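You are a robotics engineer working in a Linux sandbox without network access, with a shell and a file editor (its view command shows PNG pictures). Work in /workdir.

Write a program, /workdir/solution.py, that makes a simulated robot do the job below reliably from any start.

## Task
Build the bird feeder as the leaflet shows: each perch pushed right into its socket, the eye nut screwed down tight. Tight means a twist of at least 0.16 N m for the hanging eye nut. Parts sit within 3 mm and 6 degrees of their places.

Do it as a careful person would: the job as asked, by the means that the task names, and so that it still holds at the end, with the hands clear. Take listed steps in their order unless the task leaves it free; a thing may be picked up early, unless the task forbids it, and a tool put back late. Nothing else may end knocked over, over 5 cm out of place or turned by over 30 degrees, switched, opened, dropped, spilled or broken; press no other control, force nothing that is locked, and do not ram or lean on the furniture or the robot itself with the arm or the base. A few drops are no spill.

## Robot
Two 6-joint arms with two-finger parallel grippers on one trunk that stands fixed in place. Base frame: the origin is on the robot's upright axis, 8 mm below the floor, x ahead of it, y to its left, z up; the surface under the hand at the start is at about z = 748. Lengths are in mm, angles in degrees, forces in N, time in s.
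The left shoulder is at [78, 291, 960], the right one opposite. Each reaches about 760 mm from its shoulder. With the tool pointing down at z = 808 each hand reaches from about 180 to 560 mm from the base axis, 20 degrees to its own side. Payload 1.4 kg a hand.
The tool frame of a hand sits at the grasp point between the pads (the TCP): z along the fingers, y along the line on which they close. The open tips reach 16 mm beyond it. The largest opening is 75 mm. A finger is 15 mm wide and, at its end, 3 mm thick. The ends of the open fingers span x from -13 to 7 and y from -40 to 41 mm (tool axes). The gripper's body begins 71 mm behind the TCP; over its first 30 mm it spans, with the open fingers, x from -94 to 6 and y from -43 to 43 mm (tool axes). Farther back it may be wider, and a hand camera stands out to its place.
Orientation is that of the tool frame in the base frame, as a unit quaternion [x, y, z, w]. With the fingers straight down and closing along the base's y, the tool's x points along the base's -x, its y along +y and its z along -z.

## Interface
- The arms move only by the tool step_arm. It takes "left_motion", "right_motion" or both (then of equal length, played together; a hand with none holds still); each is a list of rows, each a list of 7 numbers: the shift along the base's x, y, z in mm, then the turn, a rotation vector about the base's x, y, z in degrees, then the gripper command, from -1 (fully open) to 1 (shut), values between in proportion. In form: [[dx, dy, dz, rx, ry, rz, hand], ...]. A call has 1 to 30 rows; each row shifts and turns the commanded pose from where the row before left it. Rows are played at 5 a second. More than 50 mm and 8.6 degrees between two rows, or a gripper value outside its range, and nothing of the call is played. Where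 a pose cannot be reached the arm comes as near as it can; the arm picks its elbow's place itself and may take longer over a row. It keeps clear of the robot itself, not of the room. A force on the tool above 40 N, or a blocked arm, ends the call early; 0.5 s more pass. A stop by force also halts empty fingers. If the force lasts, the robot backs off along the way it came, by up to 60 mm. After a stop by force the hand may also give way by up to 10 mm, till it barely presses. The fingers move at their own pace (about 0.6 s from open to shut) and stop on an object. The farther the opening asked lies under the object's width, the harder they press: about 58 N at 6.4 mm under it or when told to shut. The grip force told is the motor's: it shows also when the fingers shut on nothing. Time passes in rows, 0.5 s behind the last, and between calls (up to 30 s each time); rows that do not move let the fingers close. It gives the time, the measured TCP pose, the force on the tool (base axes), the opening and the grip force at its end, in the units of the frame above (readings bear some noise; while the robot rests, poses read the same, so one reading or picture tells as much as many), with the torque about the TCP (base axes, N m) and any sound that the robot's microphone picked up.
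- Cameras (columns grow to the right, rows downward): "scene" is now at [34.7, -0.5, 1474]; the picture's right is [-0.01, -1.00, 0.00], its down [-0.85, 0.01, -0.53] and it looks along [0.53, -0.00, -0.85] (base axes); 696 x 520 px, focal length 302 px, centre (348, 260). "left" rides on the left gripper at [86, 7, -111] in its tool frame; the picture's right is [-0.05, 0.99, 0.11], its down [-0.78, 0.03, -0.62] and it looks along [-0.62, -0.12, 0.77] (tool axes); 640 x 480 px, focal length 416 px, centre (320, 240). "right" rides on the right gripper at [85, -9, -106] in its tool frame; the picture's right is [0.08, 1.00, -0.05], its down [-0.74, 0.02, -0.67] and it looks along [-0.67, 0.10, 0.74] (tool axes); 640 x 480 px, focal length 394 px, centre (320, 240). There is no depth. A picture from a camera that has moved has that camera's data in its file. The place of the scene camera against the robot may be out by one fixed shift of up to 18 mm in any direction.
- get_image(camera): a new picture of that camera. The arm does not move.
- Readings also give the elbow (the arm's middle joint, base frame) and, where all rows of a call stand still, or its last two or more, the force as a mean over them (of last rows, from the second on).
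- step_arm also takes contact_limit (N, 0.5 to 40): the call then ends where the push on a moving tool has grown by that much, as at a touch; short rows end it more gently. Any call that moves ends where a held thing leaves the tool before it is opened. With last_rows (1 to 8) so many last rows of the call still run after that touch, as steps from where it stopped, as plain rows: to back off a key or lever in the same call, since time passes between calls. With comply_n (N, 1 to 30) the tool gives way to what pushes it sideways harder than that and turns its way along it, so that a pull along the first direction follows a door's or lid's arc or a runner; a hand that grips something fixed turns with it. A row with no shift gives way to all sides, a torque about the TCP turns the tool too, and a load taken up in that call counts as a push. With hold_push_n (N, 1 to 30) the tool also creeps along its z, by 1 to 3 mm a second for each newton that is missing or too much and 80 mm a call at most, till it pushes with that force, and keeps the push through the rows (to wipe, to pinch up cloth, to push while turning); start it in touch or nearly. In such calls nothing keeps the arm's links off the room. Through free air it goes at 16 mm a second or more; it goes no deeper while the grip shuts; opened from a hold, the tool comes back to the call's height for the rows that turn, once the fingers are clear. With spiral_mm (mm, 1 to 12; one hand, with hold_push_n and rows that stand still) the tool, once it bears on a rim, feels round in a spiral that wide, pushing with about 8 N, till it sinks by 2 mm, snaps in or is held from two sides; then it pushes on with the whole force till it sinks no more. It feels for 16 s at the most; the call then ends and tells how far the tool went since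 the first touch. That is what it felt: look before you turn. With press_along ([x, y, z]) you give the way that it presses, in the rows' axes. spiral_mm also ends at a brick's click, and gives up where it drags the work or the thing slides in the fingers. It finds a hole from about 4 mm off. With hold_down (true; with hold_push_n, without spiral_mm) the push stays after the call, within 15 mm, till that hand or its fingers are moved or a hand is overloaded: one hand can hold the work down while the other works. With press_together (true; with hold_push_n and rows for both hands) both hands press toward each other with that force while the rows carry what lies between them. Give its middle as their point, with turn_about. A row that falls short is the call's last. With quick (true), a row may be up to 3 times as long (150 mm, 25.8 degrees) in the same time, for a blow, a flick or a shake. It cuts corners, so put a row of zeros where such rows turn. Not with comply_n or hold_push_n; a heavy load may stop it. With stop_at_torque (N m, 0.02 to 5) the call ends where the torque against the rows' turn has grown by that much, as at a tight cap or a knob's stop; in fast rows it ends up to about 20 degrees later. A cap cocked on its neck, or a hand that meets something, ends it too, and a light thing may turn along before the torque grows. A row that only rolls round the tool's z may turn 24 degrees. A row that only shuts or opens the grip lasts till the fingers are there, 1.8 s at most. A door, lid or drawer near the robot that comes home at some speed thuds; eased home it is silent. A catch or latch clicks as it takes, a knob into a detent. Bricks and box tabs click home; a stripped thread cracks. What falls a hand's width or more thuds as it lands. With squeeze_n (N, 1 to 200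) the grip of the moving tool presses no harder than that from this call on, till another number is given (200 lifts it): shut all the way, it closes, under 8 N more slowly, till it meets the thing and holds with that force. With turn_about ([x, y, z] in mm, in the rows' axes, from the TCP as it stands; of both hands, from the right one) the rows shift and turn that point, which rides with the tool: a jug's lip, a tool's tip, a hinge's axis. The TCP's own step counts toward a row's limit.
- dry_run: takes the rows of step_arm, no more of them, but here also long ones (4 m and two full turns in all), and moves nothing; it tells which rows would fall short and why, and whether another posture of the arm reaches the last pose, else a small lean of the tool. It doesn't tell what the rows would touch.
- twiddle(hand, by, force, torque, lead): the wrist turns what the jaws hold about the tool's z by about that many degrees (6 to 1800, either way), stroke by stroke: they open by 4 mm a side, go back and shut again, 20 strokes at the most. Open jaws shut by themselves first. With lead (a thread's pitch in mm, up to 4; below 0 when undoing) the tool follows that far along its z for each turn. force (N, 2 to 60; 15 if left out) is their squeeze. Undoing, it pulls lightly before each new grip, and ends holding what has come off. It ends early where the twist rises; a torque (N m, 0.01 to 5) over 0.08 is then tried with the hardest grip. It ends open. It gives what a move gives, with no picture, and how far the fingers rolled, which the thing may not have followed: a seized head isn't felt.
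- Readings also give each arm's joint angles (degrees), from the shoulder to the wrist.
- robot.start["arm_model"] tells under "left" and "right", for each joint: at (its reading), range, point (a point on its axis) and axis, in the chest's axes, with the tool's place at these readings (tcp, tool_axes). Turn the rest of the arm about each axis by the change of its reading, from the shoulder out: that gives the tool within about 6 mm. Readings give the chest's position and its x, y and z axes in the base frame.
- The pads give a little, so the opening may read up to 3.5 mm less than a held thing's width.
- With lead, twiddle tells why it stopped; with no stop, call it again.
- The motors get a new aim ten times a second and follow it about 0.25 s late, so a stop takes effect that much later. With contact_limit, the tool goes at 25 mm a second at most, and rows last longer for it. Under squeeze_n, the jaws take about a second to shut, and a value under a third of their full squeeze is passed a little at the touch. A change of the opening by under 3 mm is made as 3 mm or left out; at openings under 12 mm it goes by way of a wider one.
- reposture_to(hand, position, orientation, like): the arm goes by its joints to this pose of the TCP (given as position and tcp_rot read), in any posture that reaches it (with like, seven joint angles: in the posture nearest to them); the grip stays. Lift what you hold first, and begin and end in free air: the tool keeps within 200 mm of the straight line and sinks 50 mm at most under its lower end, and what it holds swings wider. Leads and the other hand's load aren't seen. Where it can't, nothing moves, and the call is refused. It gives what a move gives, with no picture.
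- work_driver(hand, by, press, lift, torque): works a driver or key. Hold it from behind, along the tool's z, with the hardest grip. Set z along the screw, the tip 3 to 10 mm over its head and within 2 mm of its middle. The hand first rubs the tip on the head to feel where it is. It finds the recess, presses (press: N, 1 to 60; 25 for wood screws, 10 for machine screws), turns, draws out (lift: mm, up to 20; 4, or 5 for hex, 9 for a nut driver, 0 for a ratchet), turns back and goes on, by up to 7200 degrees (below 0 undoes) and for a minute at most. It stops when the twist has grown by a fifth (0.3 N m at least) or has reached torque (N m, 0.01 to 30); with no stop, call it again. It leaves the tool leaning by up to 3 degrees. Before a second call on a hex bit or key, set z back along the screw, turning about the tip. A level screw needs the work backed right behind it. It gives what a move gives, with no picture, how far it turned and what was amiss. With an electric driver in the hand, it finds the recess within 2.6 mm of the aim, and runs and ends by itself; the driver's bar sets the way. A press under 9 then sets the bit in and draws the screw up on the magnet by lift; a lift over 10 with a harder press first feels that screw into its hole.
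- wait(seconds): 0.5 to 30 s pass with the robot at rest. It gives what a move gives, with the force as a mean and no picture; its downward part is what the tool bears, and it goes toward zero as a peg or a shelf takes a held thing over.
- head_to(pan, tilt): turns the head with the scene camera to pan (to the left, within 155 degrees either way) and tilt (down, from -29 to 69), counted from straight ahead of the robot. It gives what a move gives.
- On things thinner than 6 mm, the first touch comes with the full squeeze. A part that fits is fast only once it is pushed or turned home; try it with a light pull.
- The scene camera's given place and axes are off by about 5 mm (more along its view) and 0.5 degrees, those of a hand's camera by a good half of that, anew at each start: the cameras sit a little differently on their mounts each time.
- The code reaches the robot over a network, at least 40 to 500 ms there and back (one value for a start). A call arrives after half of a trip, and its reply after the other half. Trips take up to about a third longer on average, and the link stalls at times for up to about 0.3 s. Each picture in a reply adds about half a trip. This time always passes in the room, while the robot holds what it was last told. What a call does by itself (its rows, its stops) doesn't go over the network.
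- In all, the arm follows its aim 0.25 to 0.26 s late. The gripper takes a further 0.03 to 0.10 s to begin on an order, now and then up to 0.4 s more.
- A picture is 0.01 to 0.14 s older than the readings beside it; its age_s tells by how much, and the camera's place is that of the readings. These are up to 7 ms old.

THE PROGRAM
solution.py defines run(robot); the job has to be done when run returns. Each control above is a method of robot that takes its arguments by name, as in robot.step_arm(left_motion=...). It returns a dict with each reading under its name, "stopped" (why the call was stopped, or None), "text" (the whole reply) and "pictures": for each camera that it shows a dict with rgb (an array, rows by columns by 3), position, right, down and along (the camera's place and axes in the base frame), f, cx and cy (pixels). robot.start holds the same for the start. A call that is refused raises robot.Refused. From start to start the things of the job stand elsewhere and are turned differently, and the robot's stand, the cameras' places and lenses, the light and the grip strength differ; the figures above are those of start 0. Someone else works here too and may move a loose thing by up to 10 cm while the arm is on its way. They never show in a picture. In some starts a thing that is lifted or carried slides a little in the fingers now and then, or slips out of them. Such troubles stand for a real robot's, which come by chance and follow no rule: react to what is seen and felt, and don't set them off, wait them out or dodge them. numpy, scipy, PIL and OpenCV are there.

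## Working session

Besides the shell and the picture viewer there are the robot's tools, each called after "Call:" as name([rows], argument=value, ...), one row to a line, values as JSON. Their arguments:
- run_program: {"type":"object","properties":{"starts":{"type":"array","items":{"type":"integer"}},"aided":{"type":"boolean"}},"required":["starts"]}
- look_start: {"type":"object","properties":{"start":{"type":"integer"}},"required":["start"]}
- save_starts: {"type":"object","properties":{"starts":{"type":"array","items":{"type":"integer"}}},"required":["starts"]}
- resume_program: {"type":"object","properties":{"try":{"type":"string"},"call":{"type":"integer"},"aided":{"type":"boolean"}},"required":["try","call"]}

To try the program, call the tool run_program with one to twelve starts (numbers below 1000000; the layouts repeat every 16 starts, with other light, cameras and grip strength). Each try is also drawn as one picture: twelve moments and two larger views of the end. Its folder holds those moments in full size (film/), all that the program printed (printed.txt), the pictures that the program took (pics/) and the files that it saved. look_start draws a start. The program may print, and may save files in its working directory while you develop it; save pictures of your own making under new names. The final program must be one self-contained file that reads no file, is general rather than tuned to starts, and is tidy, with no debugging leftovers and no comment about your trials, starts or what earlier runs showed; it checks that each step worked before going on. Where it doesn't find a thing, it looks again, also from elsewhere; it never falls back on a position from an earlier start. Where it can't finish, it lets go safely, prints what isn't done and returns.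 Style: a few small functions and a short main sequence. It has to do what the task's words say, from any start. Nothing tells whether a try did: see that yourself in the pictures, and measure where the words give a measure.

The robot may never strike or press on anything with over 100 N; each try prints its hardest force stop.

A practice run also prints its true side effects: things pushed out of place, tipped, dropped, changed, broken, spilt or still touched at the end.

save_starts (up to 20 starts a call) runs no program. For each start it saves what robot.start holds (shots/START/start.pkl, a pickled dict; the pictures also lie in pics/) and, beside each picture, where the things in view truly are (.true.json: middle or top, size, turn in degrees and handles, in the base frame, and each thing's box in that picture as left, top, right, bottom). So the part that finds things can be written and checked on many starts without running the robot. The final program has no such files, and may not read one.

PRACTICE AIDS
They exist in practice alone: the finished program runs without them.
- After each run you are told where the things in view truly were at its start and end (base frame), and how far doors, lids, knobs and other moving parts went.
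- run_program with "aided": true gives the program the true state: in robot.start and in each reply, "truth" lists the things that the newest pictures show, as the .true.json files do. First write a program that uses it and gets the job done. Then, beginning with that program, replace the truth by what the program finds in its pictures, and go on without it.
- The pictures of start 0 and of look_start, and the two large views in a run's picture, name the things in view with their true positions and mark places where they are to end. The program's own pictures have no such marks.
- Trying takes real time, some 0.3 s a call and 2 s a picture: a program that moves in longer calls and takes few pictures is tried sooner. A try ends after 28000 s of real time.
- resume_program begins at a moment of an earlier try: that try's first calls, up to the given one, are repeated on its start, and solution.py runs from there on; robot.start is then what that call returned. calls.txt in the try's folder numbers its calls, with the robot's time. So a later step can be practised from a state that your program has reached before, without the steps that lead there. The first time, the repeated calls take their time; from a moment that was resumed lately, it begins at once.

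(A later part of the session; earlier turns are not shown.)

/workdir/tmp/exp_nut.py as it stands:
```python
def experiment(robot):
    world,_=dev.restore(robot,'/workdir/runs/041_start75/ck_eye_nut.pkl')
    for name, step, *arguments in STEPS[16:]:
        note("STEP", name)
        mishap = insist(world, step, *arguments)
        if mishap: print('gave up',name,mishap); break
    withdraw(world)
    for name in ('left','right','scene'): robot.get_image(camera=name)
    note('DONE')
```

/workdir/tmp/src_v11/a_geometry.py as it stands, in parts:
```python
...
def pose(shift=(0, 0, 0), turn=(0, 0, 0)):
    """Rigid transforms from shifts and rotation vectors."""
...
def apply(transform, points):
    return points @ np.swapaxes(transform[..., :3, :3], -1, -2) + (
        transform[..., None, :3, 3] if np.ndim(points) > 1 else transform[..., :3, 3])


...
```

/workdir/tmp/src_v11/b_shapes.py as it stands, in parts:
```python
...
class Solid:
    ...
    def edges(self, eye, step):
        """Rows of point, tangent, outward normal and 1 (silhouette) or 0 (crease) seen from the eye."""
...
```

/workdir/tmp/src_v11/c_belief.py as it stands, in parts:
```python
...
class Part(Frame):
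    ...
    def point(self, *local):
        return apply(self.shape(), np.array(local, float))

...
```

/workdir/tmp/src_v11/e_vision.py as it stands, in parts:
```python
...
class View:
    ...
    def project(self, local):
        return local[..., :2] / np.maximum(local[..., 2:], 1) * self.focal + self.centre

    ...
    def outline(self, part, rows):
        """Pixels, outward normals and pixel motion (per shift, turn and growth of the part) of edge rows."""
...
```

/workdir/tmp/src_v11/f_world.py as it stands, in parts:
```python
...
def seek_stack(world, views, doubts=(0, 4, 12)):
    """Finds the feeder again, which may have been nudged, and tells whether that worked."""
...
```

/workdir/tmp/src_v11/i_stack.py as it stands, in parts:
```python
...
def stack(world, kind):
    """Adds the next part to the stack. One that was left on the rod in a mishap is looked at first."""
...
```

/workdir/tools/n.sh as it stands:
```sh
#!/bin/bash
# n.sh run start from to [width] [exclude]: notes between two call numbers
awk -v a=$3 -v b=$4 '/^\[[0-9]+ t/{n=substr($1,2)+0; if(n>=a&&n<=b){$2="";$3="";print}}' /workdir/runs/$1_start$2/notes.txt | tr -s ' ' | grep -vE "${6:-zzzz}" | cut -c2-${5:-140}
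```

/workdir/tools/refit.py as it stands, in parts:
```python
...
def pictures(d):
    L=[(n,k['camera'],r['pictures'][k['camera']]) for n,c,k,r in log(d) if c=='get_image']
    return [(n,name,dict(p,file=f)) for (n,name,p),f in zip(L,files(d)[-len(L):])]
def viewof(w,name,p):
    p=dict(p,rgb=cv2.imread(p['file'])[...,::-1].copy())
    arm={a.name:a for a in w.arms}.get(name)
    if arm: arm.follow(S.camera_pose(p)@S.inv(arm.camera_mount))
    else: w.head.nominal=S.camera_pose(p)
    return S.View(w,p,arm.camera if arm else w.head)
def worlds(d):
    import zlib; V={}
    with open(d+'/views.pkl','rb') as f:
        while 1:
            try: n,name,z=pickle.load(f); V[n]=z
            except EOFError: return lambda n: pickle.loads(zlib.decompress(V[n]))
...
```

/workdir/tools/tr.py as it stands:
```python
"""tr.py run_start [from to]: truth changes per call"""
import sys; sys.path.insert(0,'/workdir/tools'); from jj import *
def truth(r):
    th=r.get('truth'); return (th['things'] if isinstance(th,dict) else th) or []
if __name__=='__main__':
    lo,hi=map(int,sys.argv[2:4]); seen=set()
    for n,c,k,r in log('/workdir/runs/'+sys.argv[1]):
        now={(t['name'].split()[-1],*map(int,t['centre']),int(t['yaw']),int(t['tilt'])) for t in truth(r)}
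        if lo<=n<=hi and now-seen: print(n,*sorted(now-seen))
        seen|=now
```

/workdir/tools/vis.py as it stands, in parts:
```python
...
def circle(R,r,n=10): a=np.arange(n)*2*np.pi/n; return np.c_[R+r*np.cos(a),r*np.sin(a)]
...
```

```bash
cd /workdir && export OMP_NUM_THREADS=1 PYTHONPATH=$PYTHONPATH:/workdir; tools/n.sh 044 123 30 82 150; python tools/tr.py 044_start123 30 82
```

```text
30 look6 scene base:.79/0 roof:.96/0 ring:.80/0 ring:.81/0 lid:.90/0 cone:.90/0 tube:.84/0 tube:.81/0 perch:.92/1 perch:1.00/0 perch:.89/0 perch:.92/
30 look8 scene base:.80/0 roof:.94/1 ring:.83/0 ring:.82/0 lid:.87/0 cone:.91/1 tube:.80/0 tube:.85/0 perch:.90/1 perch:1.00/0 perch:.86/0 perch:.94/
30 look10 left base:.94/4 roof:.94/14 ring:.83/15 ring:.85/8 lid:.94/7 perch:.91/9 perch:.90/0 perch:.93/5 perch:.95/3 nut:.80/6
30 look12 left base:.90/1 roof:.97/8 ring:.89/5 ring:.90/2 lid:.82/2 cone:.94/2 tube:.84/3 perch:.88/2 perch:.97/2 perch:.89/1 perch:.97/1 nut:.95/0
30 look14 left base:.93/4 ring:.89/3 lid:.90/4
30 look16 left base:.93/0 ring:.91/1 ring:.90/3 lid:.84/1 tube:.83/4 tube:.87/3
30 look18 left ring:.95/0 tube:.82/6 tube:.84/4
30 look21 right base:.80/6 roof:.95/7 ring:.84/0 ring:.85/4 lid:.82/0 tube:.76/9 tube:.80/1 perch:1.00/1 perch:.94/1
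30 look23 right base:.81/1 roof:.97/0 ring:.96/1 ring:.84/1 lid:.78/0 cone:.91/0 tube:.77/5 tube:.76/0 perch:.93/2 perch:.92/6 perch:.94/1 perch:.86/
30 look25 right base:.89/5 roof:.96/2
30 look27 right base:.84/1 roof:.96/0 cone:.88/3 perch:.82/1 perch:.87/0 perch:.75/1 perch:.80/2 nut:.88/1
30 look29 right roof:.92/1 nut:.83/2
30 CHECKPOINT finding_the_parts call 30
30 STEP mapping the table
30 ROOM -7.0 0.99 737.41
30 CHECKPOINT mapping_the_table call 30
30 STEP making room round the base
30 LINE 110 [0 0 0 0 0 0 0 1 0 1 0 3 1 0 0 0 0 0]
30 STROKES [12.39 24. 12.42 84. ]
30 CHECKPOINT making_room_round_the_base call 30
30 STEP cone
30 FETCH cone 7.76 left -90.0 58.0
34 look33 left cone:.88/4 perch:.95/2 perch:.89/0 perch:.96/1 nut:.74/3
34 settle [ 0.28 -0.68 0.68 0.04 0.01 0.19]
36 look35 left cone:.88/5
36 settle [ 0.06 0.01 1.24 -0.22 -0.11 0.02]
37 grip cone 14.1 [-0.04 0.41 0.55 -0.22 -0.11 0.02]
39 stand by 70.0 300 5 0.57
42 look41 left base:.71/2
42 look42 right base:.87/0
42 seek base [0.79]
42 look41 left cone:.96/1
42 look42 right cone:.81/0
42 seek cone [0.88]
42 watch [ 0.39 0.18 0.83 0.24 -0.53 0.24]
43 settle [-0.2 0.04 -1.16 0.24 -0.03 0.11]
45 look44 left base:.87/13
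45 look45 right base:.86/6
45 seek base [0.86]
45 look44 left cone:.96/0
45 look45 right cone:.93/7
45 seek cone [0.94]
45 watch [ 0.4 0.5 0.85 0.34 -0.5 0.31]
45 line up [ 0.84 1.96 -6.07]
46 settle [ 0.08 2.09 -1.24 0.35 0.11 0.23]
47 settle [-0.45 0.11 0.36 0.19 0.07 -0.18]
49 look48 left base:.50/3! base:.86/7
49 look49 right base:.87/0 base:.90/4
49 seek base [0.61 0.73] WIDE
49 look48 left cone:.90/0
49 look49 right cone:.93/39
49 seek cone [0.91]
49 watch [ 0.4 0.82 0.8 0.62 -0.4 -1.46]
49 line up [-4.45 -7.18 -1.75]
50 settle [-1.24 -2.12 -2.23 0.14 0.37 -0.3 ]
51 settle [-0.1 -1.09 0.91 -0.19 -0.14 -0.14]
53 look52 left base:.70/19
53 look53 right base:.87/0
53 seek base [0.79]
53 look52 left cone:.95/0
53 look53 right cone:.92/10
53 seek cone [0.93]
53 watch [ 0.34 0.9 0.93 0.34 -0.25 -1.51]
53 line up [ 1.4 0.29 -3.11]
54 settle [ 0.42 2.32 1.58 -0.15 -0.12 0.17]
54 thrust 4.09
55 pressed 6.29
56 entered 5.79 [-2.72 -1.25 -5.79]
58 look57 left base:.65/33
58 look58 right base:.93/0
58 seek base [0.79]
58 look57 left cone:.95/0
58 look58 right cone:.91/2
58 seek cone [0.93]
58 watch [ 0.33 0.51 0.89 0.35 -0.3 -1.72]
63 seat [ 89.82 -45.96 236.01 -19.66 -33.17 2.1 ]
68 look67 left base:.83/2
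68 look68 right base:.94/16
68 seek base [0.88]
68 look67 left
68 look68 right
68 seek cone [0.5 0.2 0.17]
68 TROUBLE the cone is not on the rod
74 look74 scene base:.78/2
74 seek base [0.78]
76 look74 scene base:.78/0 roof:.94/0 ring:.82/0 ring:.81/0 lid:.87/0 tube:.83/0 tube:.81/0 perch:.94/0 perch:1.00/0 perch:.91/0 perch:.96/0 nut:.85/
76 look76 scene base:.77/0
76 seek base [0.77]
78 look76 scene base:.76/0 roof:.95/0 ring:.83/0 ring:.80/0 lid:.86/0 tube:.79/0 tube:.82/0 perch:.93/0 perch:.81/0 perch:.85/1 perch:.95/0 nut:.85/1
78 look78 scene base:.72/0
78 seek base [0.72]
80 look78 scene base:.72/0 roof:.95/0 ring:.84/0 ring:.80/0 lid:.90/0 tube:.82/0 tube:.84/0 perch:.93/1 perch:1.00/1 perch:.87/0 perch:.95/0 nut:.80/
80 look80 left base:.92/1
80 seek base [0.92]
80 look80 left base:.92/0 roof:.93/1 ring:.82/4 ring:.85/9 lid:.93/1 perch:.90/1 perch:.92/15 perch:.94/1 perch:.94/1 nut:.70/4
80 found cone 2.05 [687.95 27.06 756.33]
82 TROUBLE there is no way to shift the cone
31 ('leaflet', 843, 39, 857, -90, 0)
37 ('cone', 346, -221, 748, 106, 1)
38 ('cone', 346, -222, 794, 106, 1)
39 ('cone', 592, 34, 1030, -164, 0)
43 ('cone', 592, 33, 1002, -164, 0)
46 ('cone', 593, 35, 1002, -164, 0)
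47 ('cone', 594, 37, 1000, -164, 0)
50 ('cone', 590, 31, 1005, -163, 1)
51 ('cone', 589, 30, 1002, -163, 1)
54 ('cone', 591, 30, 995, -163, 0)
55 ('cone', 589, 31, 993, -163, 1)
59 ('base', 609, 28, 861, -120, 8) ('cone', 660, 2, 985, 175, 24)
60 ('base', 606, 31, 859, -120, 6) ('cone', 653, 7, 984, 175, 24)
61 ('base', 607, 30, 860, -120, 6) ('cone', 655, 5, 985, 174, 24)
62 ('base', 613, 26, 862, -121, 9) ('cone', 665, -3, 988, 174, 24)
63 ('cone', 666, -3, 988, 174, 23)
64 ('base', 597, 38, 853, -121, 0) ('cone', 666, -1, 987, 174, 23)
65 ('cone', 699, 20, 743, 135, 111)
```

```bash
cd /workdir && export OMP_NUM_THREADS=1 PYTHONPATH=$PYTHONPATH:/workdir; python tools/ov.py 044_start123 44 45 48 49 -k 0,0,1280,960 -s 0.6 -c 2; cat src/e_vision.py
```

```text
# ---------------------------------------------------------------- fitting parts to pictures

GAMMA, CHANCE_FIT = 1.6, 0.35
EDGE_COLOURS = np.array([(0.2, 0.3, 0.1), (-1.5, 1.5, 0), (0, 1, -1)], np.float32)


def sample(image, pixels):
    pixels = pixels.astype(np.float32)
    return cv2.remap(image, pixels[..., 0], pixels[..., 1], cv2.INTER_LINEAR, borderMode=cv2.BORDER_REPLICATE)


class View:
    """A picture, the camera that took it, and where the robot blocks the sight."""

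    def __init__(self, world, picture, camera):
        self.world, self.camera, self.rgb = world, camera, picture["rgb"]
        self.focal, self.centre = picture["f"], np.array([picture["cx"], picture["cy"]]) - 0.5
        self.light = cv2.GaussianBlur(self.rgb.astype(np.float32) ** GAMMA, (0, 0), 0.7)
        self.robot_depth = self.draw_robot()

    def project(self, local):
        return local[..., :2] / np.maximum(local[..., 2:], 1) * self.focal + self.centre

    def draw_robot(self):
        depth = np.full(self.rgb.shape[:2], np.inf, np.float32)
        eye, outlines = inv(self.camera.pose()), []
        for arm in self.world.arms:
            pieces = arm.pieces(arm.joints, arm.opening)
            for hull, frame in pieces[:5] if arm.camera is self.camera else pieces:
                corners = apply(eye @ frame, hull.corners)
                if corners[:, 2].max() > 20:
                    outlines.append((corners[:, 2].min(), self.project(corners).clip(-3000, 3000)))
        for near, pixels in sorted(outlines, key=lambda outline: -outline[0]):
            cv2.fillConvexPoly(depth, cv2.convexHull(pixels.astype(np.int32)), float(near))
        return cv2.erode(depth, np.ones((9, 9), np.uint8))

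    def edges(self, part):
        """The rows of the part's edges that should show in this picture."""
        camera, shape, hand = self.camera.pose(), part.shape(), self.camera.parent
        if part is hand:
            return finger_edges()
        eye = apply(inv(shape), origin(camera))
        step = np.clip(4 * norm(eye - CLOUDS[part.kind], axis=1).min() / self.focal, 1.2, 5)
        rows = np.vstack([solid.edges(eye, step) for solid in SHAPES[part.kind]])
        local = apply(inv(camera) @ shape, rows[:, :3])
        pixels = self.project(local)
        keep = (local[:, 2] > 40) & (pixels > 4).all(1) & (pixels < np.array(self.rgb.shape[1::-1]) - 5).all(1)
        screens = [(solid, other.shape()) for other in self.world.parts for solid in SHAPES[other.kind]
                   if other.kind != "tube" or other is part]
        if part.kind == "perch" and part.parent is hand:
            screens += hand.pieces(hand.joints, hand.opening)[:4]
        else:
            keep[keep] = self.robot_depth[tuple(pixels[keep, ::-1].astype(int).T)] > local[keep, 2]
        for body, frame in screens:
            if keep.any():
                keep[keep] = ~body.hides(apply(inv(frame) @ shape, rows[keep, :3]), apply(inv(frame), origin(camera)))
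        return np.repeat(rows, keep * (1 + 2 * (part.kind == "perch") * (abs(rows[:, 0]) > PERCH_HALF - 2)), 0)

    def outline(self, part, rows):
        """Pixels, outward normals and pixel motion (per shift, turn and growth of the part) of edge rows."""
        shape = inv(self.camera.pose()) @ part.shape()
        local, scale = apply(shape, rows[:, :3]), self.world.scale
        optics = np.concatenate([np.tile(np.eye(2), (len(rows), 1, 1)), -(local[:, :2] / local[:, 2:])[..., None]], 2)
        moves = optics * self.focal / local[:, 2, None, None] @ shape[:3, :3]
        tangents, outward = (np.einsum("nij,nj->ni", moves, rows[:, k:k + 3]) for k in (3, 6))
        normals = unit(tangents[:, ::-1] * (1, -1))
        normals *= np.where((normals * outward).sum(1, keepdims=True) < 0, -1, 1)
        motion = [moves / scale, np.cross(rows[:, None, :3], moves) * RAD, moves @ rows[:, :3, None] / scale]
        return self.project(local), normals, np.concatenate(motion, 2)

    def profiles(self, pixels, normals, reach):
        """Edge strength along each normal, at half-pixel steps from -reach to reach."""
        steps = np.arange(-reach - 0.5, reach + 0.6, 0.5)
        line = pixels[:, None] + steps[:, None] * normals[:, None]
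        sideways = normals[:, None, ::-1] * (1, -1)
        light = np.mean([sample(self.light, line + offset * sideways) for offset in (-1.5, 0, 1.5)], 0)
        level = (cv2.blur(light, (35, 1)) ** (1 / GAMMA) + 15) ** GAMMA
        return norm((light[:, 2:] - light[:, :-2]) / level[:, 1:-1] @ EDGE_COLOURS.T, axis=2) / GAMMA

    def match(self, part, rows, reach):
        """The offset to the best edge near each edge row, its strength, and the trust in it."""
        pixels, normals, _ = self.outline(part, rows)
        strength = self.profiles(pixels, normals, reach + 1) * (1.6 if part.kind == "tube" else 1)
        steps = np.arange(-reach - 0.5, reach + 0.6, 0.5)
        before, middle, after = strength[:, :-2], strength[:, 1:-1], strength[:, 2:]
        peaks = ((middle >= before) & (middle > after)) * middle
        best = np.arange(len(pixels)), (np.minimum(peaks, 0.12) * np.exp(-(steps / reach) ** 2)).argmax(1)
        bend = np.minimum(before - 2 * middle + after, -1e-9)[best]
        offsets = steps[best[1]] + np.clip(0.25 * (before - after)[best] / bend, -0.5, 0.5)
        return offsets, peaks[best], np.clip(peaks[best] / 0.04 - 0.4, 0, 1)

    def contrast(self, pixels, normals, width):
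        """How evenly the inside of each outline differs in colour from its outside."""
        free = np.isinf(self.robot_depth).astype(np.float32)[..., None]
        tones = np.log(self.rgb.astype(np.float32) + 12)
        tones = np.dstack([tones - 0.7 * tones.mean(2, keepdims=True), free]) * free
        size = int(width) * 2 + 1
        blurred = cv2.blur(tones, (size, size))
        inner, outer = (sample(blurred, pixels + side * width * normals) for side in (-1, 1))
        steps = inner[..., :3] * outer[..., 3:] - outer[..., :3] * inner[..., 3:]
        return norm((steps / (norm(steps, axis=-1, keepdims=True) + 0.2)).mean(1), axis=-1)


def relative_jacobian(view, part):
    """How shift, turn and growth of a part against a camera depend on the belief."""
    motion = inv(adjoint(part.pose())) @ (part.jacobian() - view.camera.jacobian())
    return np.vstack([motion, np.eye(motion.shape[1])[view.world.growth]])


def search(view, part, rows, jacobian):
    """Tries poses all over the part's uncertainty and moves the mean to the one that fits best."""
    belief, rng = view.world.belief, view.world.rng
    values, vectors = np.linalg.eigh(jacobian @ belief.cov @ jacobian.T)
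    root = vectors * np.sqrt(np.maximum(values, 0))
    pixels, normals, motion = view.outline(part, rows[::len(rows) // 150 + 1])
    motion = motion @ root
    across = np.einsum("ni,nij->nj", normals, motion)
    stiffness, axes = np.linalg.eigh(across.T @ across / len(across))
    spread = np.sqrt(np.maximum(stiffness, 1e-9))
    best, blur = np.zeros(7), 1.3 * spread.max()
    while blur > 0.8:
        steps = (rng.normal(size=(900, 7)) * np.minimum(1.3, blur / spread)) @ axes.T
        tries = best + np.vstack([np.zeros(7), steps])
        if blur > 9 and part.kind not in ("perch", "hand") and np.ptp(pixels, axis=0).min() > 25:
            rim = rows[::len(rows) // 150 + 1, 9] > 0
            shifted = pixels[rim] + np.einsum("nij,kj->kni", motion[rim], tries)
            scores = view.contrast(shifted, normals[rim], blur / 4)
        else:
            reach = int(3 * blur + 2)
            strength = np.minimum(view.profiles(pixels + motion @ best, normals, reach), 0.1) * 10
            strength = cv2.GaussianBlur(strength.astype(np.float32), (0, 1), max(blur / 3, 0.8))
            columns = np.rint(2 * ((tries - best) @ across.T + reach)).astype(int).clip(0, 4 * reach)
            scores = strength[np.arange(len(pixels)), columns].mean(1)
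        best = tries[(scores * (1 - 0.006 * (tries ** 2).sum(1))).argmax()]
        blur /= 2
    belief.mean = belief.mean + belief.cov @ jacobian.T @ np.linalg.pinv(root, 1e-5).T @ best


def refine(view, part, rows, jacobian, prior):
    """Pulls the part's edges onto the picture's. Gives the information gained and the share that fits.

    Blur may swell or shrink a silhouette by a part of a pixel, which is fitted along."""
    belief, swelling = view.world.belief, 0
    for reach in (3, 2, 2, 2):
        _, normals, motion = view.outline(part, rows)
        offsets, _, trust = view.match(part, rows, reach)
        misfits = offsets - swelling * rows[:, 9]
        weights = trust / (1 + (misfits / (0.3 * reach)) ** 2)
        weights *= 6 * min(1, 25 / (weights.sum() + 1e-9))
        slopes = np.c_[np.einsum("ni,nij->nj", normals, motion), rows[:, 9]]
        normal, pulls = slopes.T @ (slopes * weights[:, None]), slopes.T @ (weights * offsets)
        coupling, before = normal[:7, 7] / (normal[7, 7] + 10), belief.mean
        information, pull = normal[:7, :7] - np.outer(coupling, normal[7, :7]), pulls[:7] - coupling * pulls[7]
        belief.mean = prior + belief.gain(jacobian, information) @ (pull + information @ jacobian @ (before - prior))
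        swelling = pulls[7] / (normal[7, 7] + 10) - coupling @ jacobian @ (belief.mean - before)
    return information, np.average((abs(misfits) < 1) * trust, weights=(1 + 2 * rows[:, 9]) * (0.5 + trust))


def agreement(view, perch, rows):
    """How well the picture bears out a perch's edges, with one hue inside them. Those across it count as much as all others."""
    pixels, normals, motion = view.outline(perch, rows)
    offsets, strength, trust = view.match(perch, rows, 2)
    hues = np.diff(np.log(sample(view.light, (pixels - 2.5 * normals)[None])[0] + 100)) / GAMMA
    misfits = offsets ** 4 + (norm(hues - np.median(hues, 0), axis=1) / 0.3) ** 4
    across = (normals * unit(motion[..., 0])).sum(1) ** 4 * (1 + rows[:, 9])
    return np.average((trust + 2 * strength / (strength + 0.15)) / (2 + 2 * misfits), weights=across + across.mean())


def sweep(view, part, rows, jacobian, prior):
    """Moves a perch along its length, where little but its ends tells the place, to where it fits best."""
    belief, steps = view.world.belief, np.linspace(-3.5, 3.5, 101)
    shifts = steps * np.sqrt(jacobian[0] @ belief.cov @ jacobian[0]) - jacobian[0] @ (belief.mean - prior)
    scores = [agreement(view, part, rows + shift * np.eye(10)[0]) for shift in shifts]
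    belief.mean[part.index[0]] += shifts[np.argmax(scores - 0.008 * steps ** 2)]


def fit(view, part):
    """Updates the belief from one part in one picture, and gives the share of its edges that fit.

    None: it is out of sight. 0: it is not where it was expected."""
    belief, prior = view.world.belief, view.world.belief.mean
    rows = view.edges(part)
    if rows[:, 9].sum() < 20:
        return None
    jacobian = relative_jacobian(view, part)
    search(view, part, rows, jacobian)
    if part.kind == "perch":
        refine(view, part, rows, jacobian, prior)
        sweep(view, part, rows, jacobian, prior)
    rows = view.edges(part)
    if rows[:, 9].sum() >= 20:
        information, share = refine(view, part, rows, jacobian, prior)
        step = jacobian @ (belief.mean - prior)
        surprise = step @ np.linalg.pinv(jacobian @ belief.cov @ jacobian.T, 1e-10) @ step
        trace(view, part, rows, share, surprise)
        if share > 0.5 and surprise < 40:
            belief.tighten(jacobian, information)
            return share
    belief.mean = prior
    return 0


def fit_all(view, parts):
    """The shares that fit gives for several parts. As a false first fit misleads the rest, other orders are tried too."""
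    belief, trials = view.world.belief, []
    before, order = belief.state(), list(parts)
    for _ in range(3):
        belief.restore(before)
        shares = dict.fromkeys(parts) | {part: fit(view, part) for part in order}
        order = [part for part in order if shares[part] is not None]
        trials.append((sum(shares[part] for part in order), shares, belief.state()))
        if all(shares[part] > 0.74 for part in order):
            break
        order = order[1:] + order[:1]
    _, shares, state = max(trials, key=lambda trial: trial[0])
    belief.restore(state)
    trace_all(view, shares, len(trials))
    return shares
```

View /workdir/tmp/m.png

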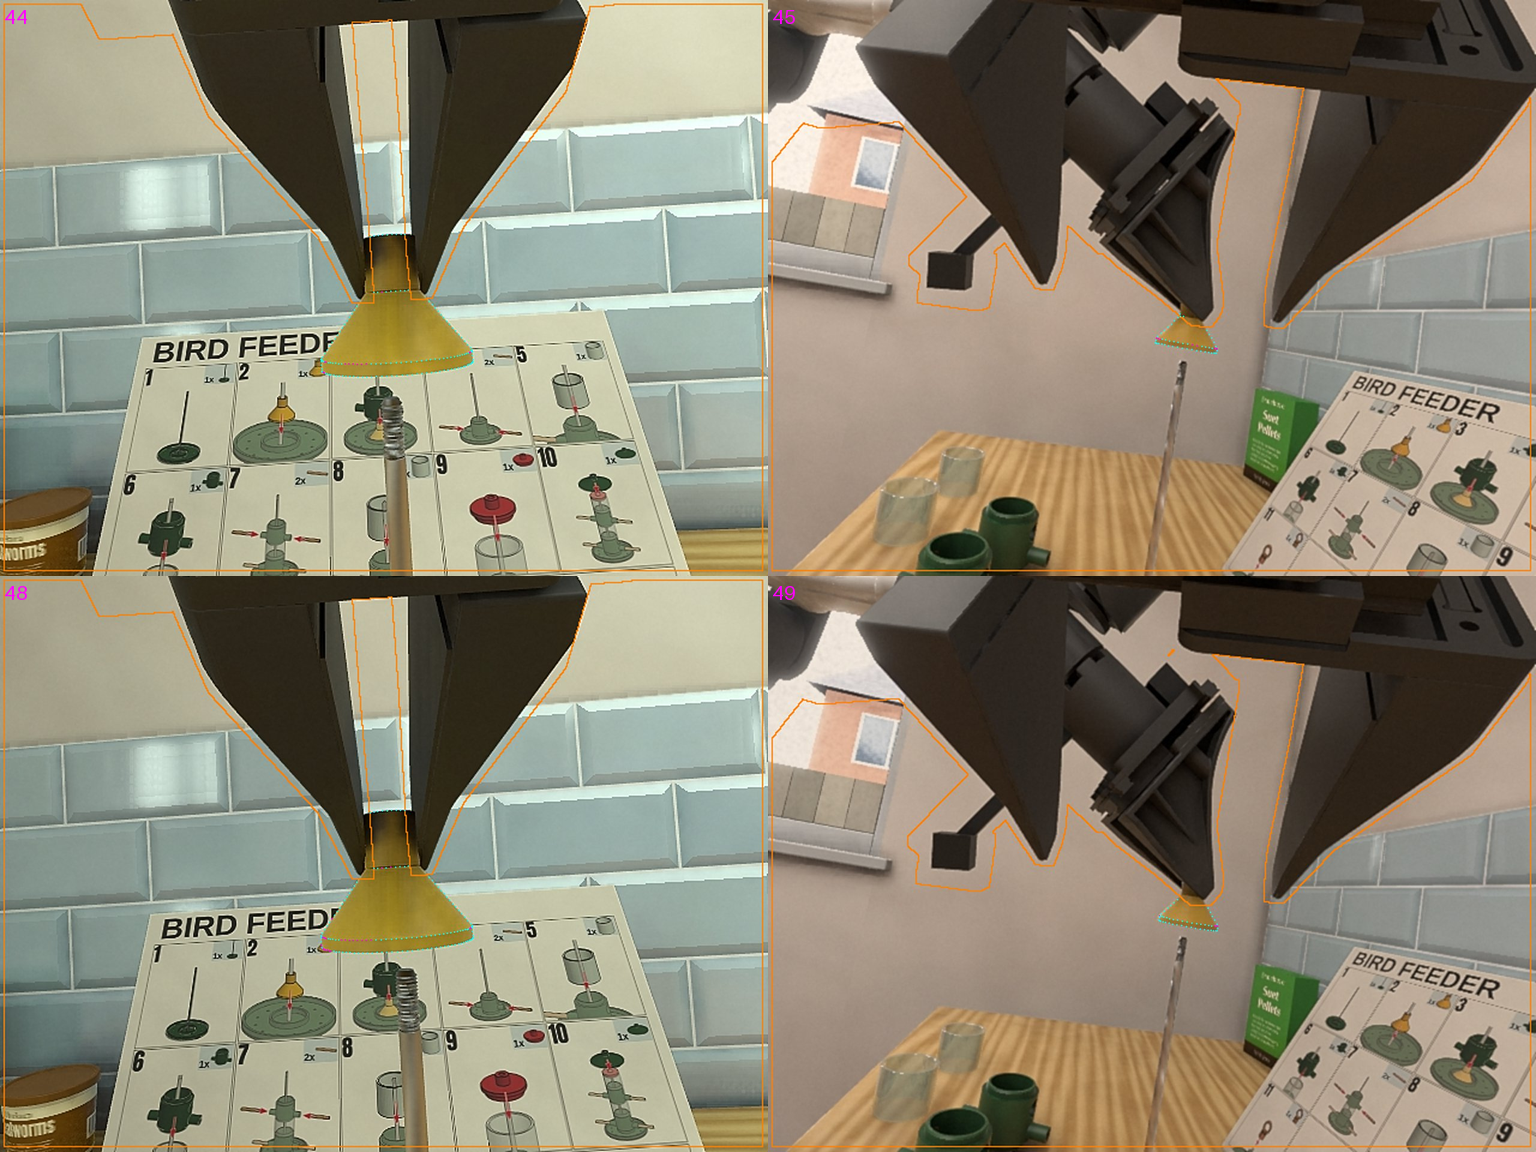

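```bash
cd /workdir && cat tools/refit.py; sed -n 1,143p src/b_shapes.py
```

```text
import sys,pickle,glob,cv2,os; sys.path.insert(0,'/workdir/tools'); from jj import *
np.set_printoptions(precision=2,suppress=True,linewidth=200)
def files(d): return [f for f in sorted(glob.glob(d+'/pics/*.png'),key=lambda f:int(os.path.basename(f).split('_')[0])) if '/000_' not in f]
def pictures(d):
    L=[(n,k['camera'],r['pictures'][k['camera']]) for n,c,k,r in log(d) if c=='get_image']
    return [(n,name,dict(p,file=f)) for (n,name,p),f in zip(L,files(d)[-len(L):])]
def viewof(w,name,p):
    p=dict(p,rgb=cv2.imread(p['file'])[...,::-1].copy())
    arm={a.name:a for a in w.arms}.get(name)
    if arm: arm.follow(S.camera_pose(p)@S.inv(arm.camera_mount))
    else: w.head.nominal=S.camera_pose(p)
    return S.View(w,p,arm.camera if arm else w.head)
def worlds(d):
    import zlib; V={}
    with open(d+'/views.pkl','rb') as f:
        while 1:
            try: n,name,z=pickle.load(f); V[n]=z
            except EOFError: return lambda n: pickle.loads(zlib.decompress(V[n]))
def notes(d):
    import re; return [(int(m[1]),m[2]) for l in open(d+'/notes.txt') for m in [re.match(r'\[(\d+) \S+ \S+ (.*)',l)] if m]
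# ---------------------------------------------------------------- shapes

class Solid:
    """A body of revolution, given by its (radius, height) outline."""

    def __init__(self, outline, frame=np.eye(4)):
        self.outline, self.frame = np.array(outline, float), frame
        self.low, (self.radius, self.high) = self.outline[:, 1].min() - 1, self.outline.max(0) + 1
        section = np.zeros((int(4 * (self.high - self.low)) + 2, int(4 * self.radius) + 2), np.uint8)
        cv2.fillPoly(section, [np.rint(4 * (self.outline - (0, self.low))).astype(np.int32)], 1)
        self.section = cv2.erode(section, np.ones((3, 3), np.uint8))

    def revolve(self, planar, angles):
        """(radius, height) vectors turned to the given angles, in the part's axes."""
        radius, height, angles = np.broadcast_arrays(*np.transpose(planar), angles)
        return np.c_[radius * np.cos(angles), radius * np.sin(angles), height] @ self.frame[:3, :3].T

    def cloud(self, step=9):
        """Points all over the surface."""
        points = []
        for a, b in zip(self.outline, np.roll(self.outline, -1, 0)):
            for corner in np.linspace(a, b, int(norm(b - a) / step) + 1, endpoint=False):
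                count = int(2 * np.pi * corner[0] / step) + 3
                points.append(self.revolve(corner, np.arange(count) * 2 * np.pi / count))
        return np.vstack(points) + origin(self.frame)

    def hides(self, points, eye):
        """Which of the points this solid hides from the eye."""
        points, eye = apply(inv(self.frame), points), apply(inv(self.frame), eye)
        rays = unit(eye - points) + 1e-9
        a, b = (rays[:, :2] ** 2).sum(1), (points[:, :2] * rays[:, :2]).sum(1)
        root = np.sqrt(np.maximum(b * b - a * ((points[:, :2] ** 2).sum(1) - self.radius ** 2), 0))
        caps = np.sort((np.array([self.low, self.high]) - points[:, 2:]) / rays[:, 2:])
        near = np.maximum(np.maximum((-b - root) / a, caps[:, 0]), 0.3)
        far = np.minimum(np.minimum((-b + root) / a, caps[:, 1]), norm(eye - points, axis=1))
        hit = far > near
        depths = near[hit, None] + (far - near)[hit, None] * np.linspace(0, 1, 60) ** 1.5
        samples = points[hit, None] + depths[..., None] * rays[hit, None]
        rows = np.rint(4 * (samples[..., 2] - self.low)).astype(int)
        hit[hit] = self.section[rows, np.rint(4 * norm(samples[..., :2], axis=2)).astype(int)].any(1)
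        return hit

    def edges(self, eye, step):
        """Rows of point, tangent, outward normal and 1 (silhouette) or 0 (crease) seen from the eye."""
        eye = apply(inv(self.frame), eye)
        reach, bearing = np.hypot(*eye[:2]) + 1e-9, np.arctan2(eye[1], eye[0])
        sides = np.roll(self.outline, -1, 0) - self.outline
        normals = unit(sides[:, ::-1] * (1, -1))
        rows = []
        for i, (radius, height) in enumerate(self.outline):
            angles = np.linspace(0, 2 * np.pi, max(12, int(2 * np.pi * radius / step)), endpoint=False)
            before, after = (n[0] * (reach * np.cos(angles - bearing) - radius) + n[1] * (eye[2] - height) > 0
                             for n in (normals[i - 1], normals[i]))
            silhouette = (before != after) & (sides[i - 1] @ normals[i] > 0)
            keep = (silhouette | before & after & (normals[i - 1] @ normals[i] < 0.8)) & (radius > 0)
            rows.append(np.c_[self.revolve((radius, height), angles), self.revolve((1, 0), angles + np.pi / 2),
                              self.revolve(normals[i - 1] + normals[i], angles), silhouette][keep])
            graze = (radius - normals[i, 1] * (eye[2] - height) / max(normals[i, 0], 1e-6)) / reach
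            count = int(norm(sides[i]) / step + 0.7)
            if normals[i, 0] > 0.05 and abs(graze) < 1 and count:
                along = self.outline[i] + np.outer((np.arange(count) + 0.5) / count, sides[i])
                for angle in bearing + np.arccos(graze) * np.array([1, -1]):
                    angles = np.full(count, angle)
                    rows.append(np.c_[self.revolve(along, angles), self.revolve(unit(sides[i]), angles),
                                      self.revolve(normals[i], angles), np.ones(count)])
        rows = np.vstack(rows)
        rows[:, :3] += origin(self.frame)
        return rows


# The kit at nominal size; the true size is estimated as one common scale.
ROD_TOP, SOCKET_HEIGHT, SOCKET_MOUTH, SOCKET_FLOOR, PERCH_HALF, EYE_HEIGHT = 247, 15.7, 48, 30, 35, 28.5
REST_HEIGHT = 15.7
SOCKET = [(0, 28.6), (7.7, 28.6), (7.7, SOCKET_MOUTH), (5.5, SOCKET_MOUTH), (4.2, 46.1),
          (4.2, SOCKET_FLOOR), (0, SOCKET_FLOOR)]
EYE = [(13 + 3.1 * np.cos(a), 3.1 * np.sin(a)) for a in np.arange(0, 360, 36) * RAD]
SHAPES = {
    "base": [Solid([(0, 0), (68.8, 0), (69.7, 0.8), (69.7, 11.4), (65.9, 11.4), (65.9, 3.9), (28.7, 3.9),
                    (28.7, 10.9), (25.3, 10.9), (25.3, 3.9), (0, 3.9)]),
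             Solid([(0, 3.9), (3, 3.9), (3, 229), (2.7, 229.5), (2.7, ROD_TOP), (0, ROD_TOP)])],
    "cone": [Solid([(3.6, 0), (20.5, 0), (20.5, 3), (7.4, 20), (7.4, 34.8), (3.6, 34.8)])],
    "ring": [Solid([(21.8, 0), (23.9, 0), (25, 1), (25, 6.6), (28.8, 6.6), (28.8, 50.8), (25, 50.8), (25, 56.4),
                    (23.9, 57.9), (21.8, 57.9)]),
             Solid(SOCKET, pose(SOCKET_HEIGHT * Z, 90 * Y)), Solid(SOCKET, pose(SOCKET_HEIGHT * Z, -90 * Y))],
    "tube": [Solid([(25.6, 0), (28.9, 0), (28.9, 49.5), (25.6, 49.5)])],
    "lid": [Solid([(3.4, 0), (23.3, 0), (24.1, 0.6), (24.1, 7.2), (28.8, 7.2), (28.8, 11.4), (8.8, 11.9),
                   (8.8, 23.7), (3.4, 23.7)])],
    "roof": [Solid([(3.5, 19.9), (57, 0), (59.9, 0), (59.9, 2.6), (11.3, 21.8), (11.3, 35.4), (3.5, 35.4)])],
    "perch": [Solid([(0, -PERCH_HALF), (3, -PERCH_HALF), (4, -33.3), (4, 33.3), (3, PERCH_HALF), (0, PERCH_HALF)],
                    spin(Y, 90))],
    "nut": [Solid([(2.8, 0), (9.8, 0), (9.8, 16.3), (0, 16.3), (0, 12), (2.8, 12)]),
            Solid(EYE, pose(EYE_HEIGHT * Z, 90 * X))],
}
CLOUDS = {kind: thinned(np.vstack([solid.cloud() for solid in solids]), 5) for kind, solids in SHAPES.items()}


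class Hull:
    """A convex piece of the robot, or of what it carries."""

    def __init__(self, *points):
        hull = ConvexHull(np.vstack(points))
        self.corners = hull.points[hull.vertices]
        self.planes = np.unique(hull.equations.round(3), axis=0).astype(np.float32)
        faces = hull.points[hull.simplices]
        self.cloud = thinned(np.linspace(faces, np.roll(faces, 1, 1), 16).reshape(-1, 3), 20)

    def distance(self, frames, points):
        """A lower bound on the distance to the points, for the piece in each of the frames."""
        reach = apply(frames, self.corners)
        near = points[((points > reach.min((0, 1)) - 60) & (points < reach.max((0, 1)) + 60)).all(1)]
        planes = self.planes @ inv(frames).astype(np.float32)
        gaps = planes @ np.c_[near, np.ones(len(near))].T.astype(np.float32)
        return gaps.max(1).min(1, initial=60)

    def hides(self, points, eye):
        """Which of the points this piece hides from the eye."""
        samples = np.linspace(points, eye, 60)[2:]
        return ((samples @ self.planes[:, :3].T + self.planes[:, 3]).max(2) < 0.3).any(0)


def finger_edges():
    """Edge rows, as a solid gives them, for the wide open fingers in the hand's own camera."""
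    corners = [(-42, 39.6, -23.9), (-9.8, 38, 13), (-4.2, 38, 16), (5, 38, 16), (6.2, 40.6, 15.5), (5.7, 45.9, -11.5), (5.7, 57, -38)]
    points = subdivided(corners, (24, 3, 6, 2, 12, 14))
    rows = np.c_[points, np.gradient(points, axis=0), points - points.mean(0), np.ones(len(points))]
    return np.vstack([rows, rows * ([1, -1, 1] * 3 + [1])])


LOADS = {kind: Hull(box(*np.transpose([cloud.min(0), cloud.max(0)])) * 1.03) for kind, cloud in CLOUDS.items()}
KNUCKLE = [(6, 0, -15), (6, 9, -15), (-34, 0, -15), (-34, 4, -15), (-24, 11, -15), (-8, 11, -15)]
FINGER = [Hull(box((-4.5, 5.5), (0, 3), [16]), box([-10], (0, 3), [13]), KNUCKLE),
          Hull(KNUCKLE, box([6], (0, 24), (-50, -66)), box((-64, -28), (0, 37), [-52]), box((-94, -28), (0, 37), [-66]))]
PALM = [Hull(box((-94, 6), (-43, 43), (-65, -101))), Hull(box((-78, -10), (-34, 34), (-101, -200)))]
LENS = Hull(box((-14, 14), (-14, 14), (-27, 2)))
BOOM = Hull(box([-15], (-12, 12), (-115, -140)), box([95], (-20, 20), (-120, -135)))
UPPER_ARM = Hull(box((-40, 40), (-45, 45), (80, 300)))
FOREARM = Hull(box((-95, 35), (-45, 45), (-35, 60)), box((-95, -25), (-45, 45), [280]))
WRIST = Hull(box((-65, 45), (-40, 40), (-30, 110)))
PLATFORM = np.vstack([box([165], np.arange(-470, 471, 20), np.arange(755, 896, 20)),
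                      box([85, 105, 125, 145], np.arange(-470, 471, 20), [895]),
                      box([60], (-40, 0, 40), np.arange(910, 1400, 30))])
```

```bash
cd /workdir && export OMP_NUM_THREADS=1 PYTHONPATH=$PYTHONPATH:/workdir; cat > tmp/r1.py <<'E'
import sys; sys.path.insert(0,'/workdir/tools')
from refit import *
d='/workdir/runs/'+sys.argv[1]; P={n:(name,p) for n,name,p in pictures(d)}; W=worlds(d)
tiles=[]
def crop(v,part,c,k=5,h=55,wd=32):
    im=cv2.resize(cv2.getRectSubPix(v.rgb,(2*wd,2*h),(float(c[0]),float(c[1]))),None,fx=k,fy=k,interpolation=cv2.INTER_CUBIC)
    rows=v.edges(part); px=v.outline(part,rows)[0]
    for u in px: cv2.circle(im,tuple(np.rint((u-c+(wd,h))*k-.5).astype(int)),2,(0,255,255),-1)
    return im
for n in map(int,sys.argv[2:]):
    w=W(n); views=[viewof(w,*P[m]) for m in (n-1,n)]; b=w.stack[0]
    cs=[v.project(S.apply(S.inv(v.camera.pose()),b.point(0,0,S.ROD_TOP)))+(0,30) for v in views]
    t=[crop(v,b,c) for v,c in zip(views,cs)]
    S.seek_stack(w,views)
    u=[crop(v,b,c) for v,c in zip(views,cs)]
    tiles+= [np.vstack(t),np.vstack(u)]
cv2.imwrite('/workdir/tmp/m.png',np.hstack(tiles)[...,::-1])
E
python tmp/r1.py 044_start123 42 45 49
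```

```text
(no output)
```

View /workdir/tmp/m.png

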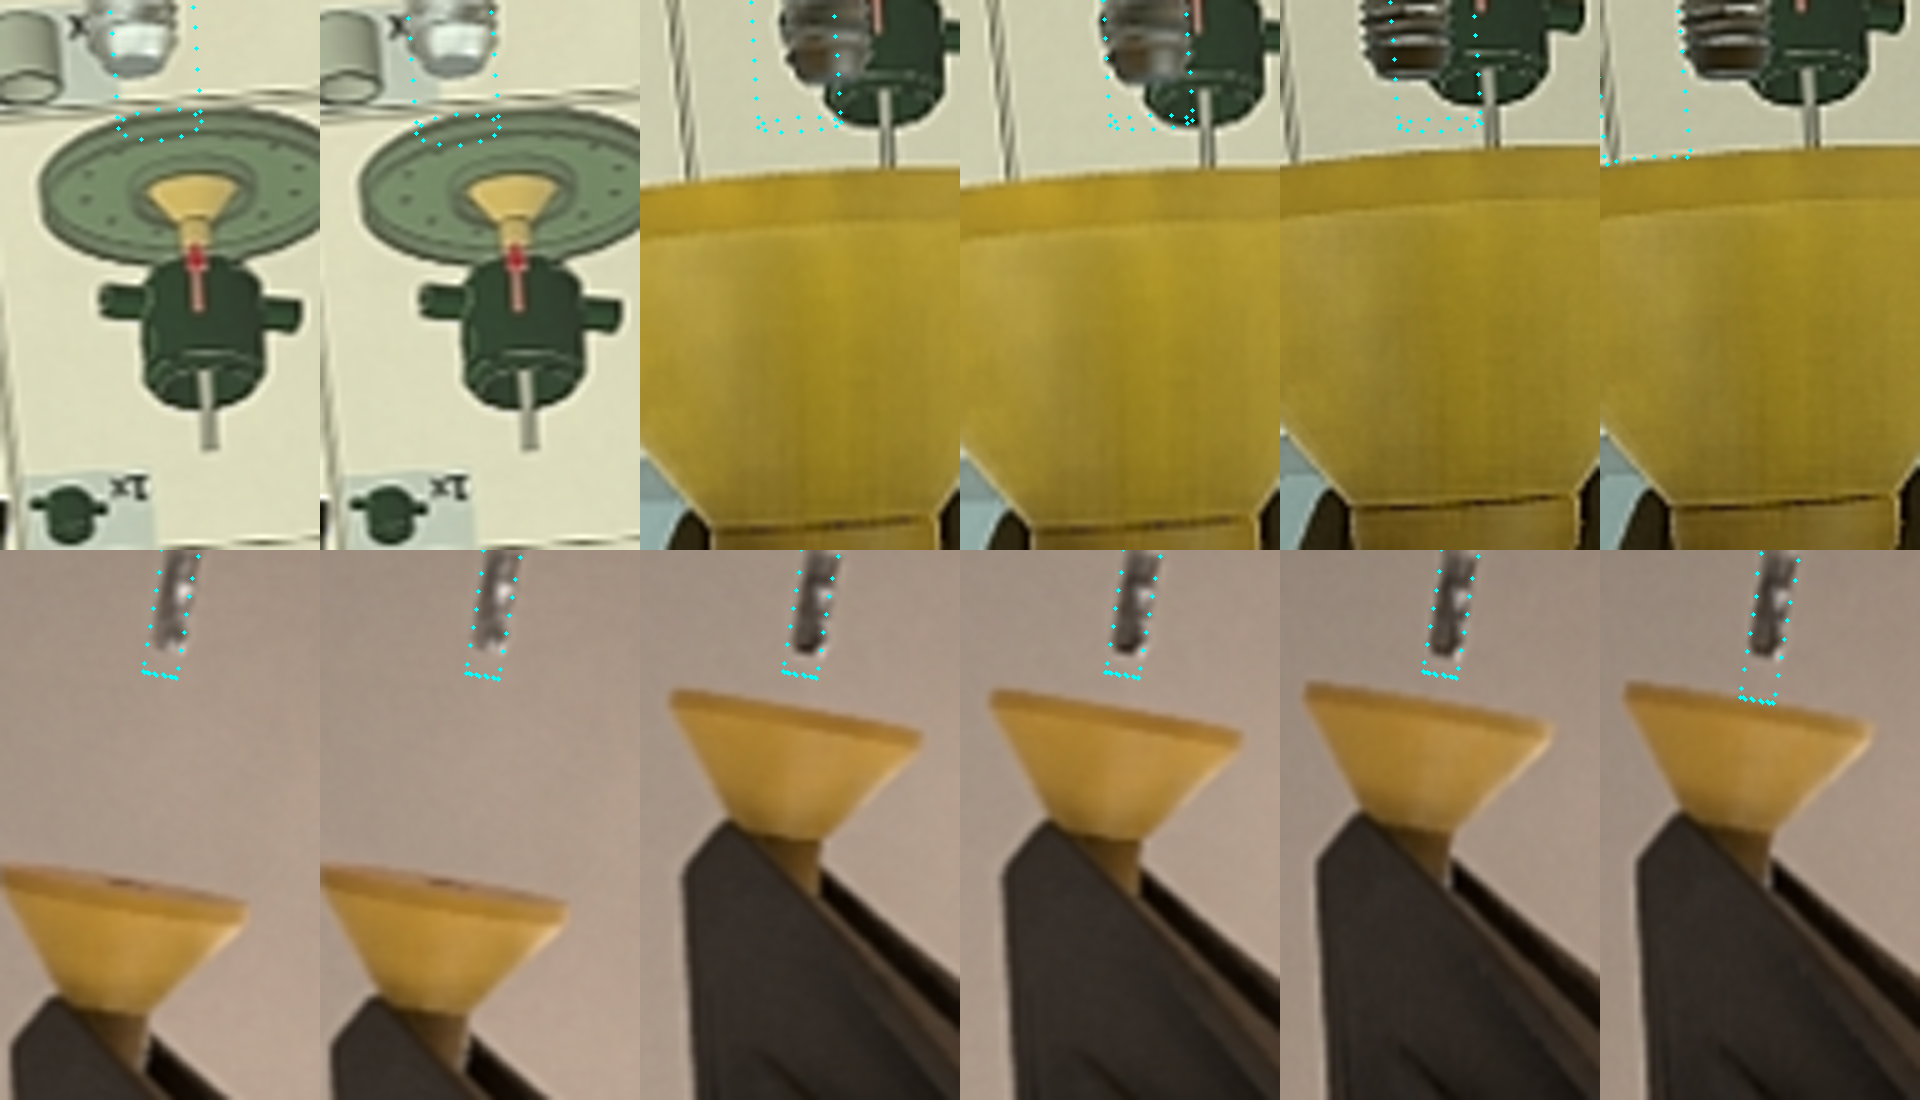

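```bash
cd /workdir && export OMP_NUM_THREADS=1 PYTHONPATH=$PYTHONPATH:/workdir; tools/n.sh 044 121 236 258 130 "look"; python tools/tr.py 044_start121 236 260; echo; tools/n.sh 044 121 309 381 130 "look|seek"; python tools/tr.py 044_start121 309 460 | cut -c1-200
```

```text
236 seek base [0.69 0.53 0.51]
238 seek base [0.76]
238 found tube 2.08 [467.69 26.73 743.66]
240 FETCH tube 6.1 right 20.0 58.0
244 settle [ 1.64 -1.65 0.12 0. 0. -0.29]
246 settle [ 0.89 -0.36 0.92 0.16 -0.08 -0.26]
247 grip tube 55.7 [ 0.94 -0.25 1.18 0.21 -0.11 -0.24]
249 stand by -70.0 240 5 0.74
252 seek base [0.84]
252 seek tube [0.91]
252 watch [ 0.46 0.69 -3.99 1.06 -3.75 -0.63]
256 seek base [0.89]
256 seek tube [0.87]
256 watch [ 0.06 0.66 -4.2 1.02 -2.77 -0.34]
257 LAG [-10.79 -3.68 -21.06 -1.42 3.68 -0.41]
258 TROUBLE the right arm is held back
247 ('tube', 465, 19, 772, 18, 0)
248 ('tube', 465, 19, 816, 19, 3)
249 ('tube', 604, -67, 1045, 30, 3)
253 ('tube', 597, -70, 1044, 30, 3)
254 ('tube', 599, -70, 859, 30, 1)
255 ('tube', 599, -70, 858, 30, 1)
257 ('base', 608, -65, 871, 177, 2) ('cone', 606, -66, 770, 109, 2) ('perch', 594, -4, 768, -79, 21) ('perch', 617, -128, 769, -79, 21) ('ring', 606, -66, 783, 100, 2) ('tube', 616, -63, 860, 30, 4)
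258 ('tube', 616, -63, 860, 31, 4)
260 ('perch', 594, -4, 766, -79, 23) ('tube', 618, -63, 1033, 31, 3)

309 PLACED tube [-0.12 0.45 0.01] 0.21 -120.09
309 CHECKPOINT lower_tube call 309
309 STEP upper ring
309 RELAY ring 37.04 left [490. 80. 742.43] 99.71 9
312 settle [ 0.77 -2.14 1.52 0. -0.14 -0.29]
314 settle [ 1.64 0.03 1.22 0.09 -0.28 -0.08]
315 settle [ 1.44 0.87 1.44 -0.05 -0.36 -0.05]
316 grip ring 56.0 [ 1.36 0.54 1.14 -0.14 -0.34 -0.12]
325 FETCH ring 12.35 right 40.11 58.0
330 settle [ 1.17 0.21 2.08 0.34 -0.16 0.13]
332 settle [ 1.67 -1.25 1.17 0.16 -0.07 -0.32]
333 settle [-1.38 -1.73 -2.99 -0.33 0.51 -0.16]
334 settle [ 0.83 0.47 0.87 0.05 -0.31 0.02]
335 grip ring 56.6 [ 0.39 0.43 0.45 -0.01 -0.24 0.05]
337 STOPPED stopped in row 4 (right hand): the held thing left the tool; the commanded pose is now the measured one []
339 TROUBLE a move ended early (stopped in row 4 (right hand): the held thing left the tool; the commanded pose is now the measur
352 found ring 2.02 [550.25 91.13 771.36]
354 RELAY ring 12.67 left [450. 60. 771.19] 18.04 107
357 settle [ 1.22 1.27 1.16 -0.2 -0.01 0.09]
358 found ring 2.01 [539.94 98.11 770.23]
359 TROUBLE the ring is not where it was
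370 RELAY ring 9.54 left [500. 140. 771.26] 14.36 87
373 settle [ 0.96 1.84 -0.27 -0.01 -0.07 0.25]
375 LAG [ -5.55 2.56 -17.3 0.63 1.66 0.2 ]
376 TROUBLE the left arm is held back
381 LOST ring 0.0 0 [545.82 92.41 770.55]
311 ('box', 1019, 451, 844, -85, 0)
316 ('ring', 651, 256, 776, -111, 0)
317 ('ring', 652, 256, 822, -111, 0)
318 ('ring', 652, 256, 821, -111, 0)
319 ('ring', 487, 67, 821, -81, 0)
320 ('ring', 486, 67, 821, -81, 0)
321 ('ring', 487, 70, 776, -80, 0)
335 ('ring', 488, 69, 776, -80, 0)
336 ('ring', 488, 69, 821, -80, 0)
337 ('ring', 566, 104, 776, -42, 90)
357 ('ring', 559, 110, 776, -47, 90)
359 ('ring', 557, 111, 775, -47, 90)
373 ('ring', 564, 105, 775, -47, 90)
375 ('ring', 584, 98, 775, -47, 90)
378 ('ring', 38, 538, 1037, 8, 93)
386 ('ring', 382, 107, 1043, -116, 91)
388 ('ring', 237, 159, 1045, -123, 90)
389 ('ring', 237, 158, 1045, -123, 90)
390 ('ring', 431, 326, 1045, -82, 92)
392 ('ring', 286, 333, 1047, -78, 91)
394 ('ring', 245, 428, 1046, -52, 92)
396 ('ring', -43, 277, 36, 97, 90)
```

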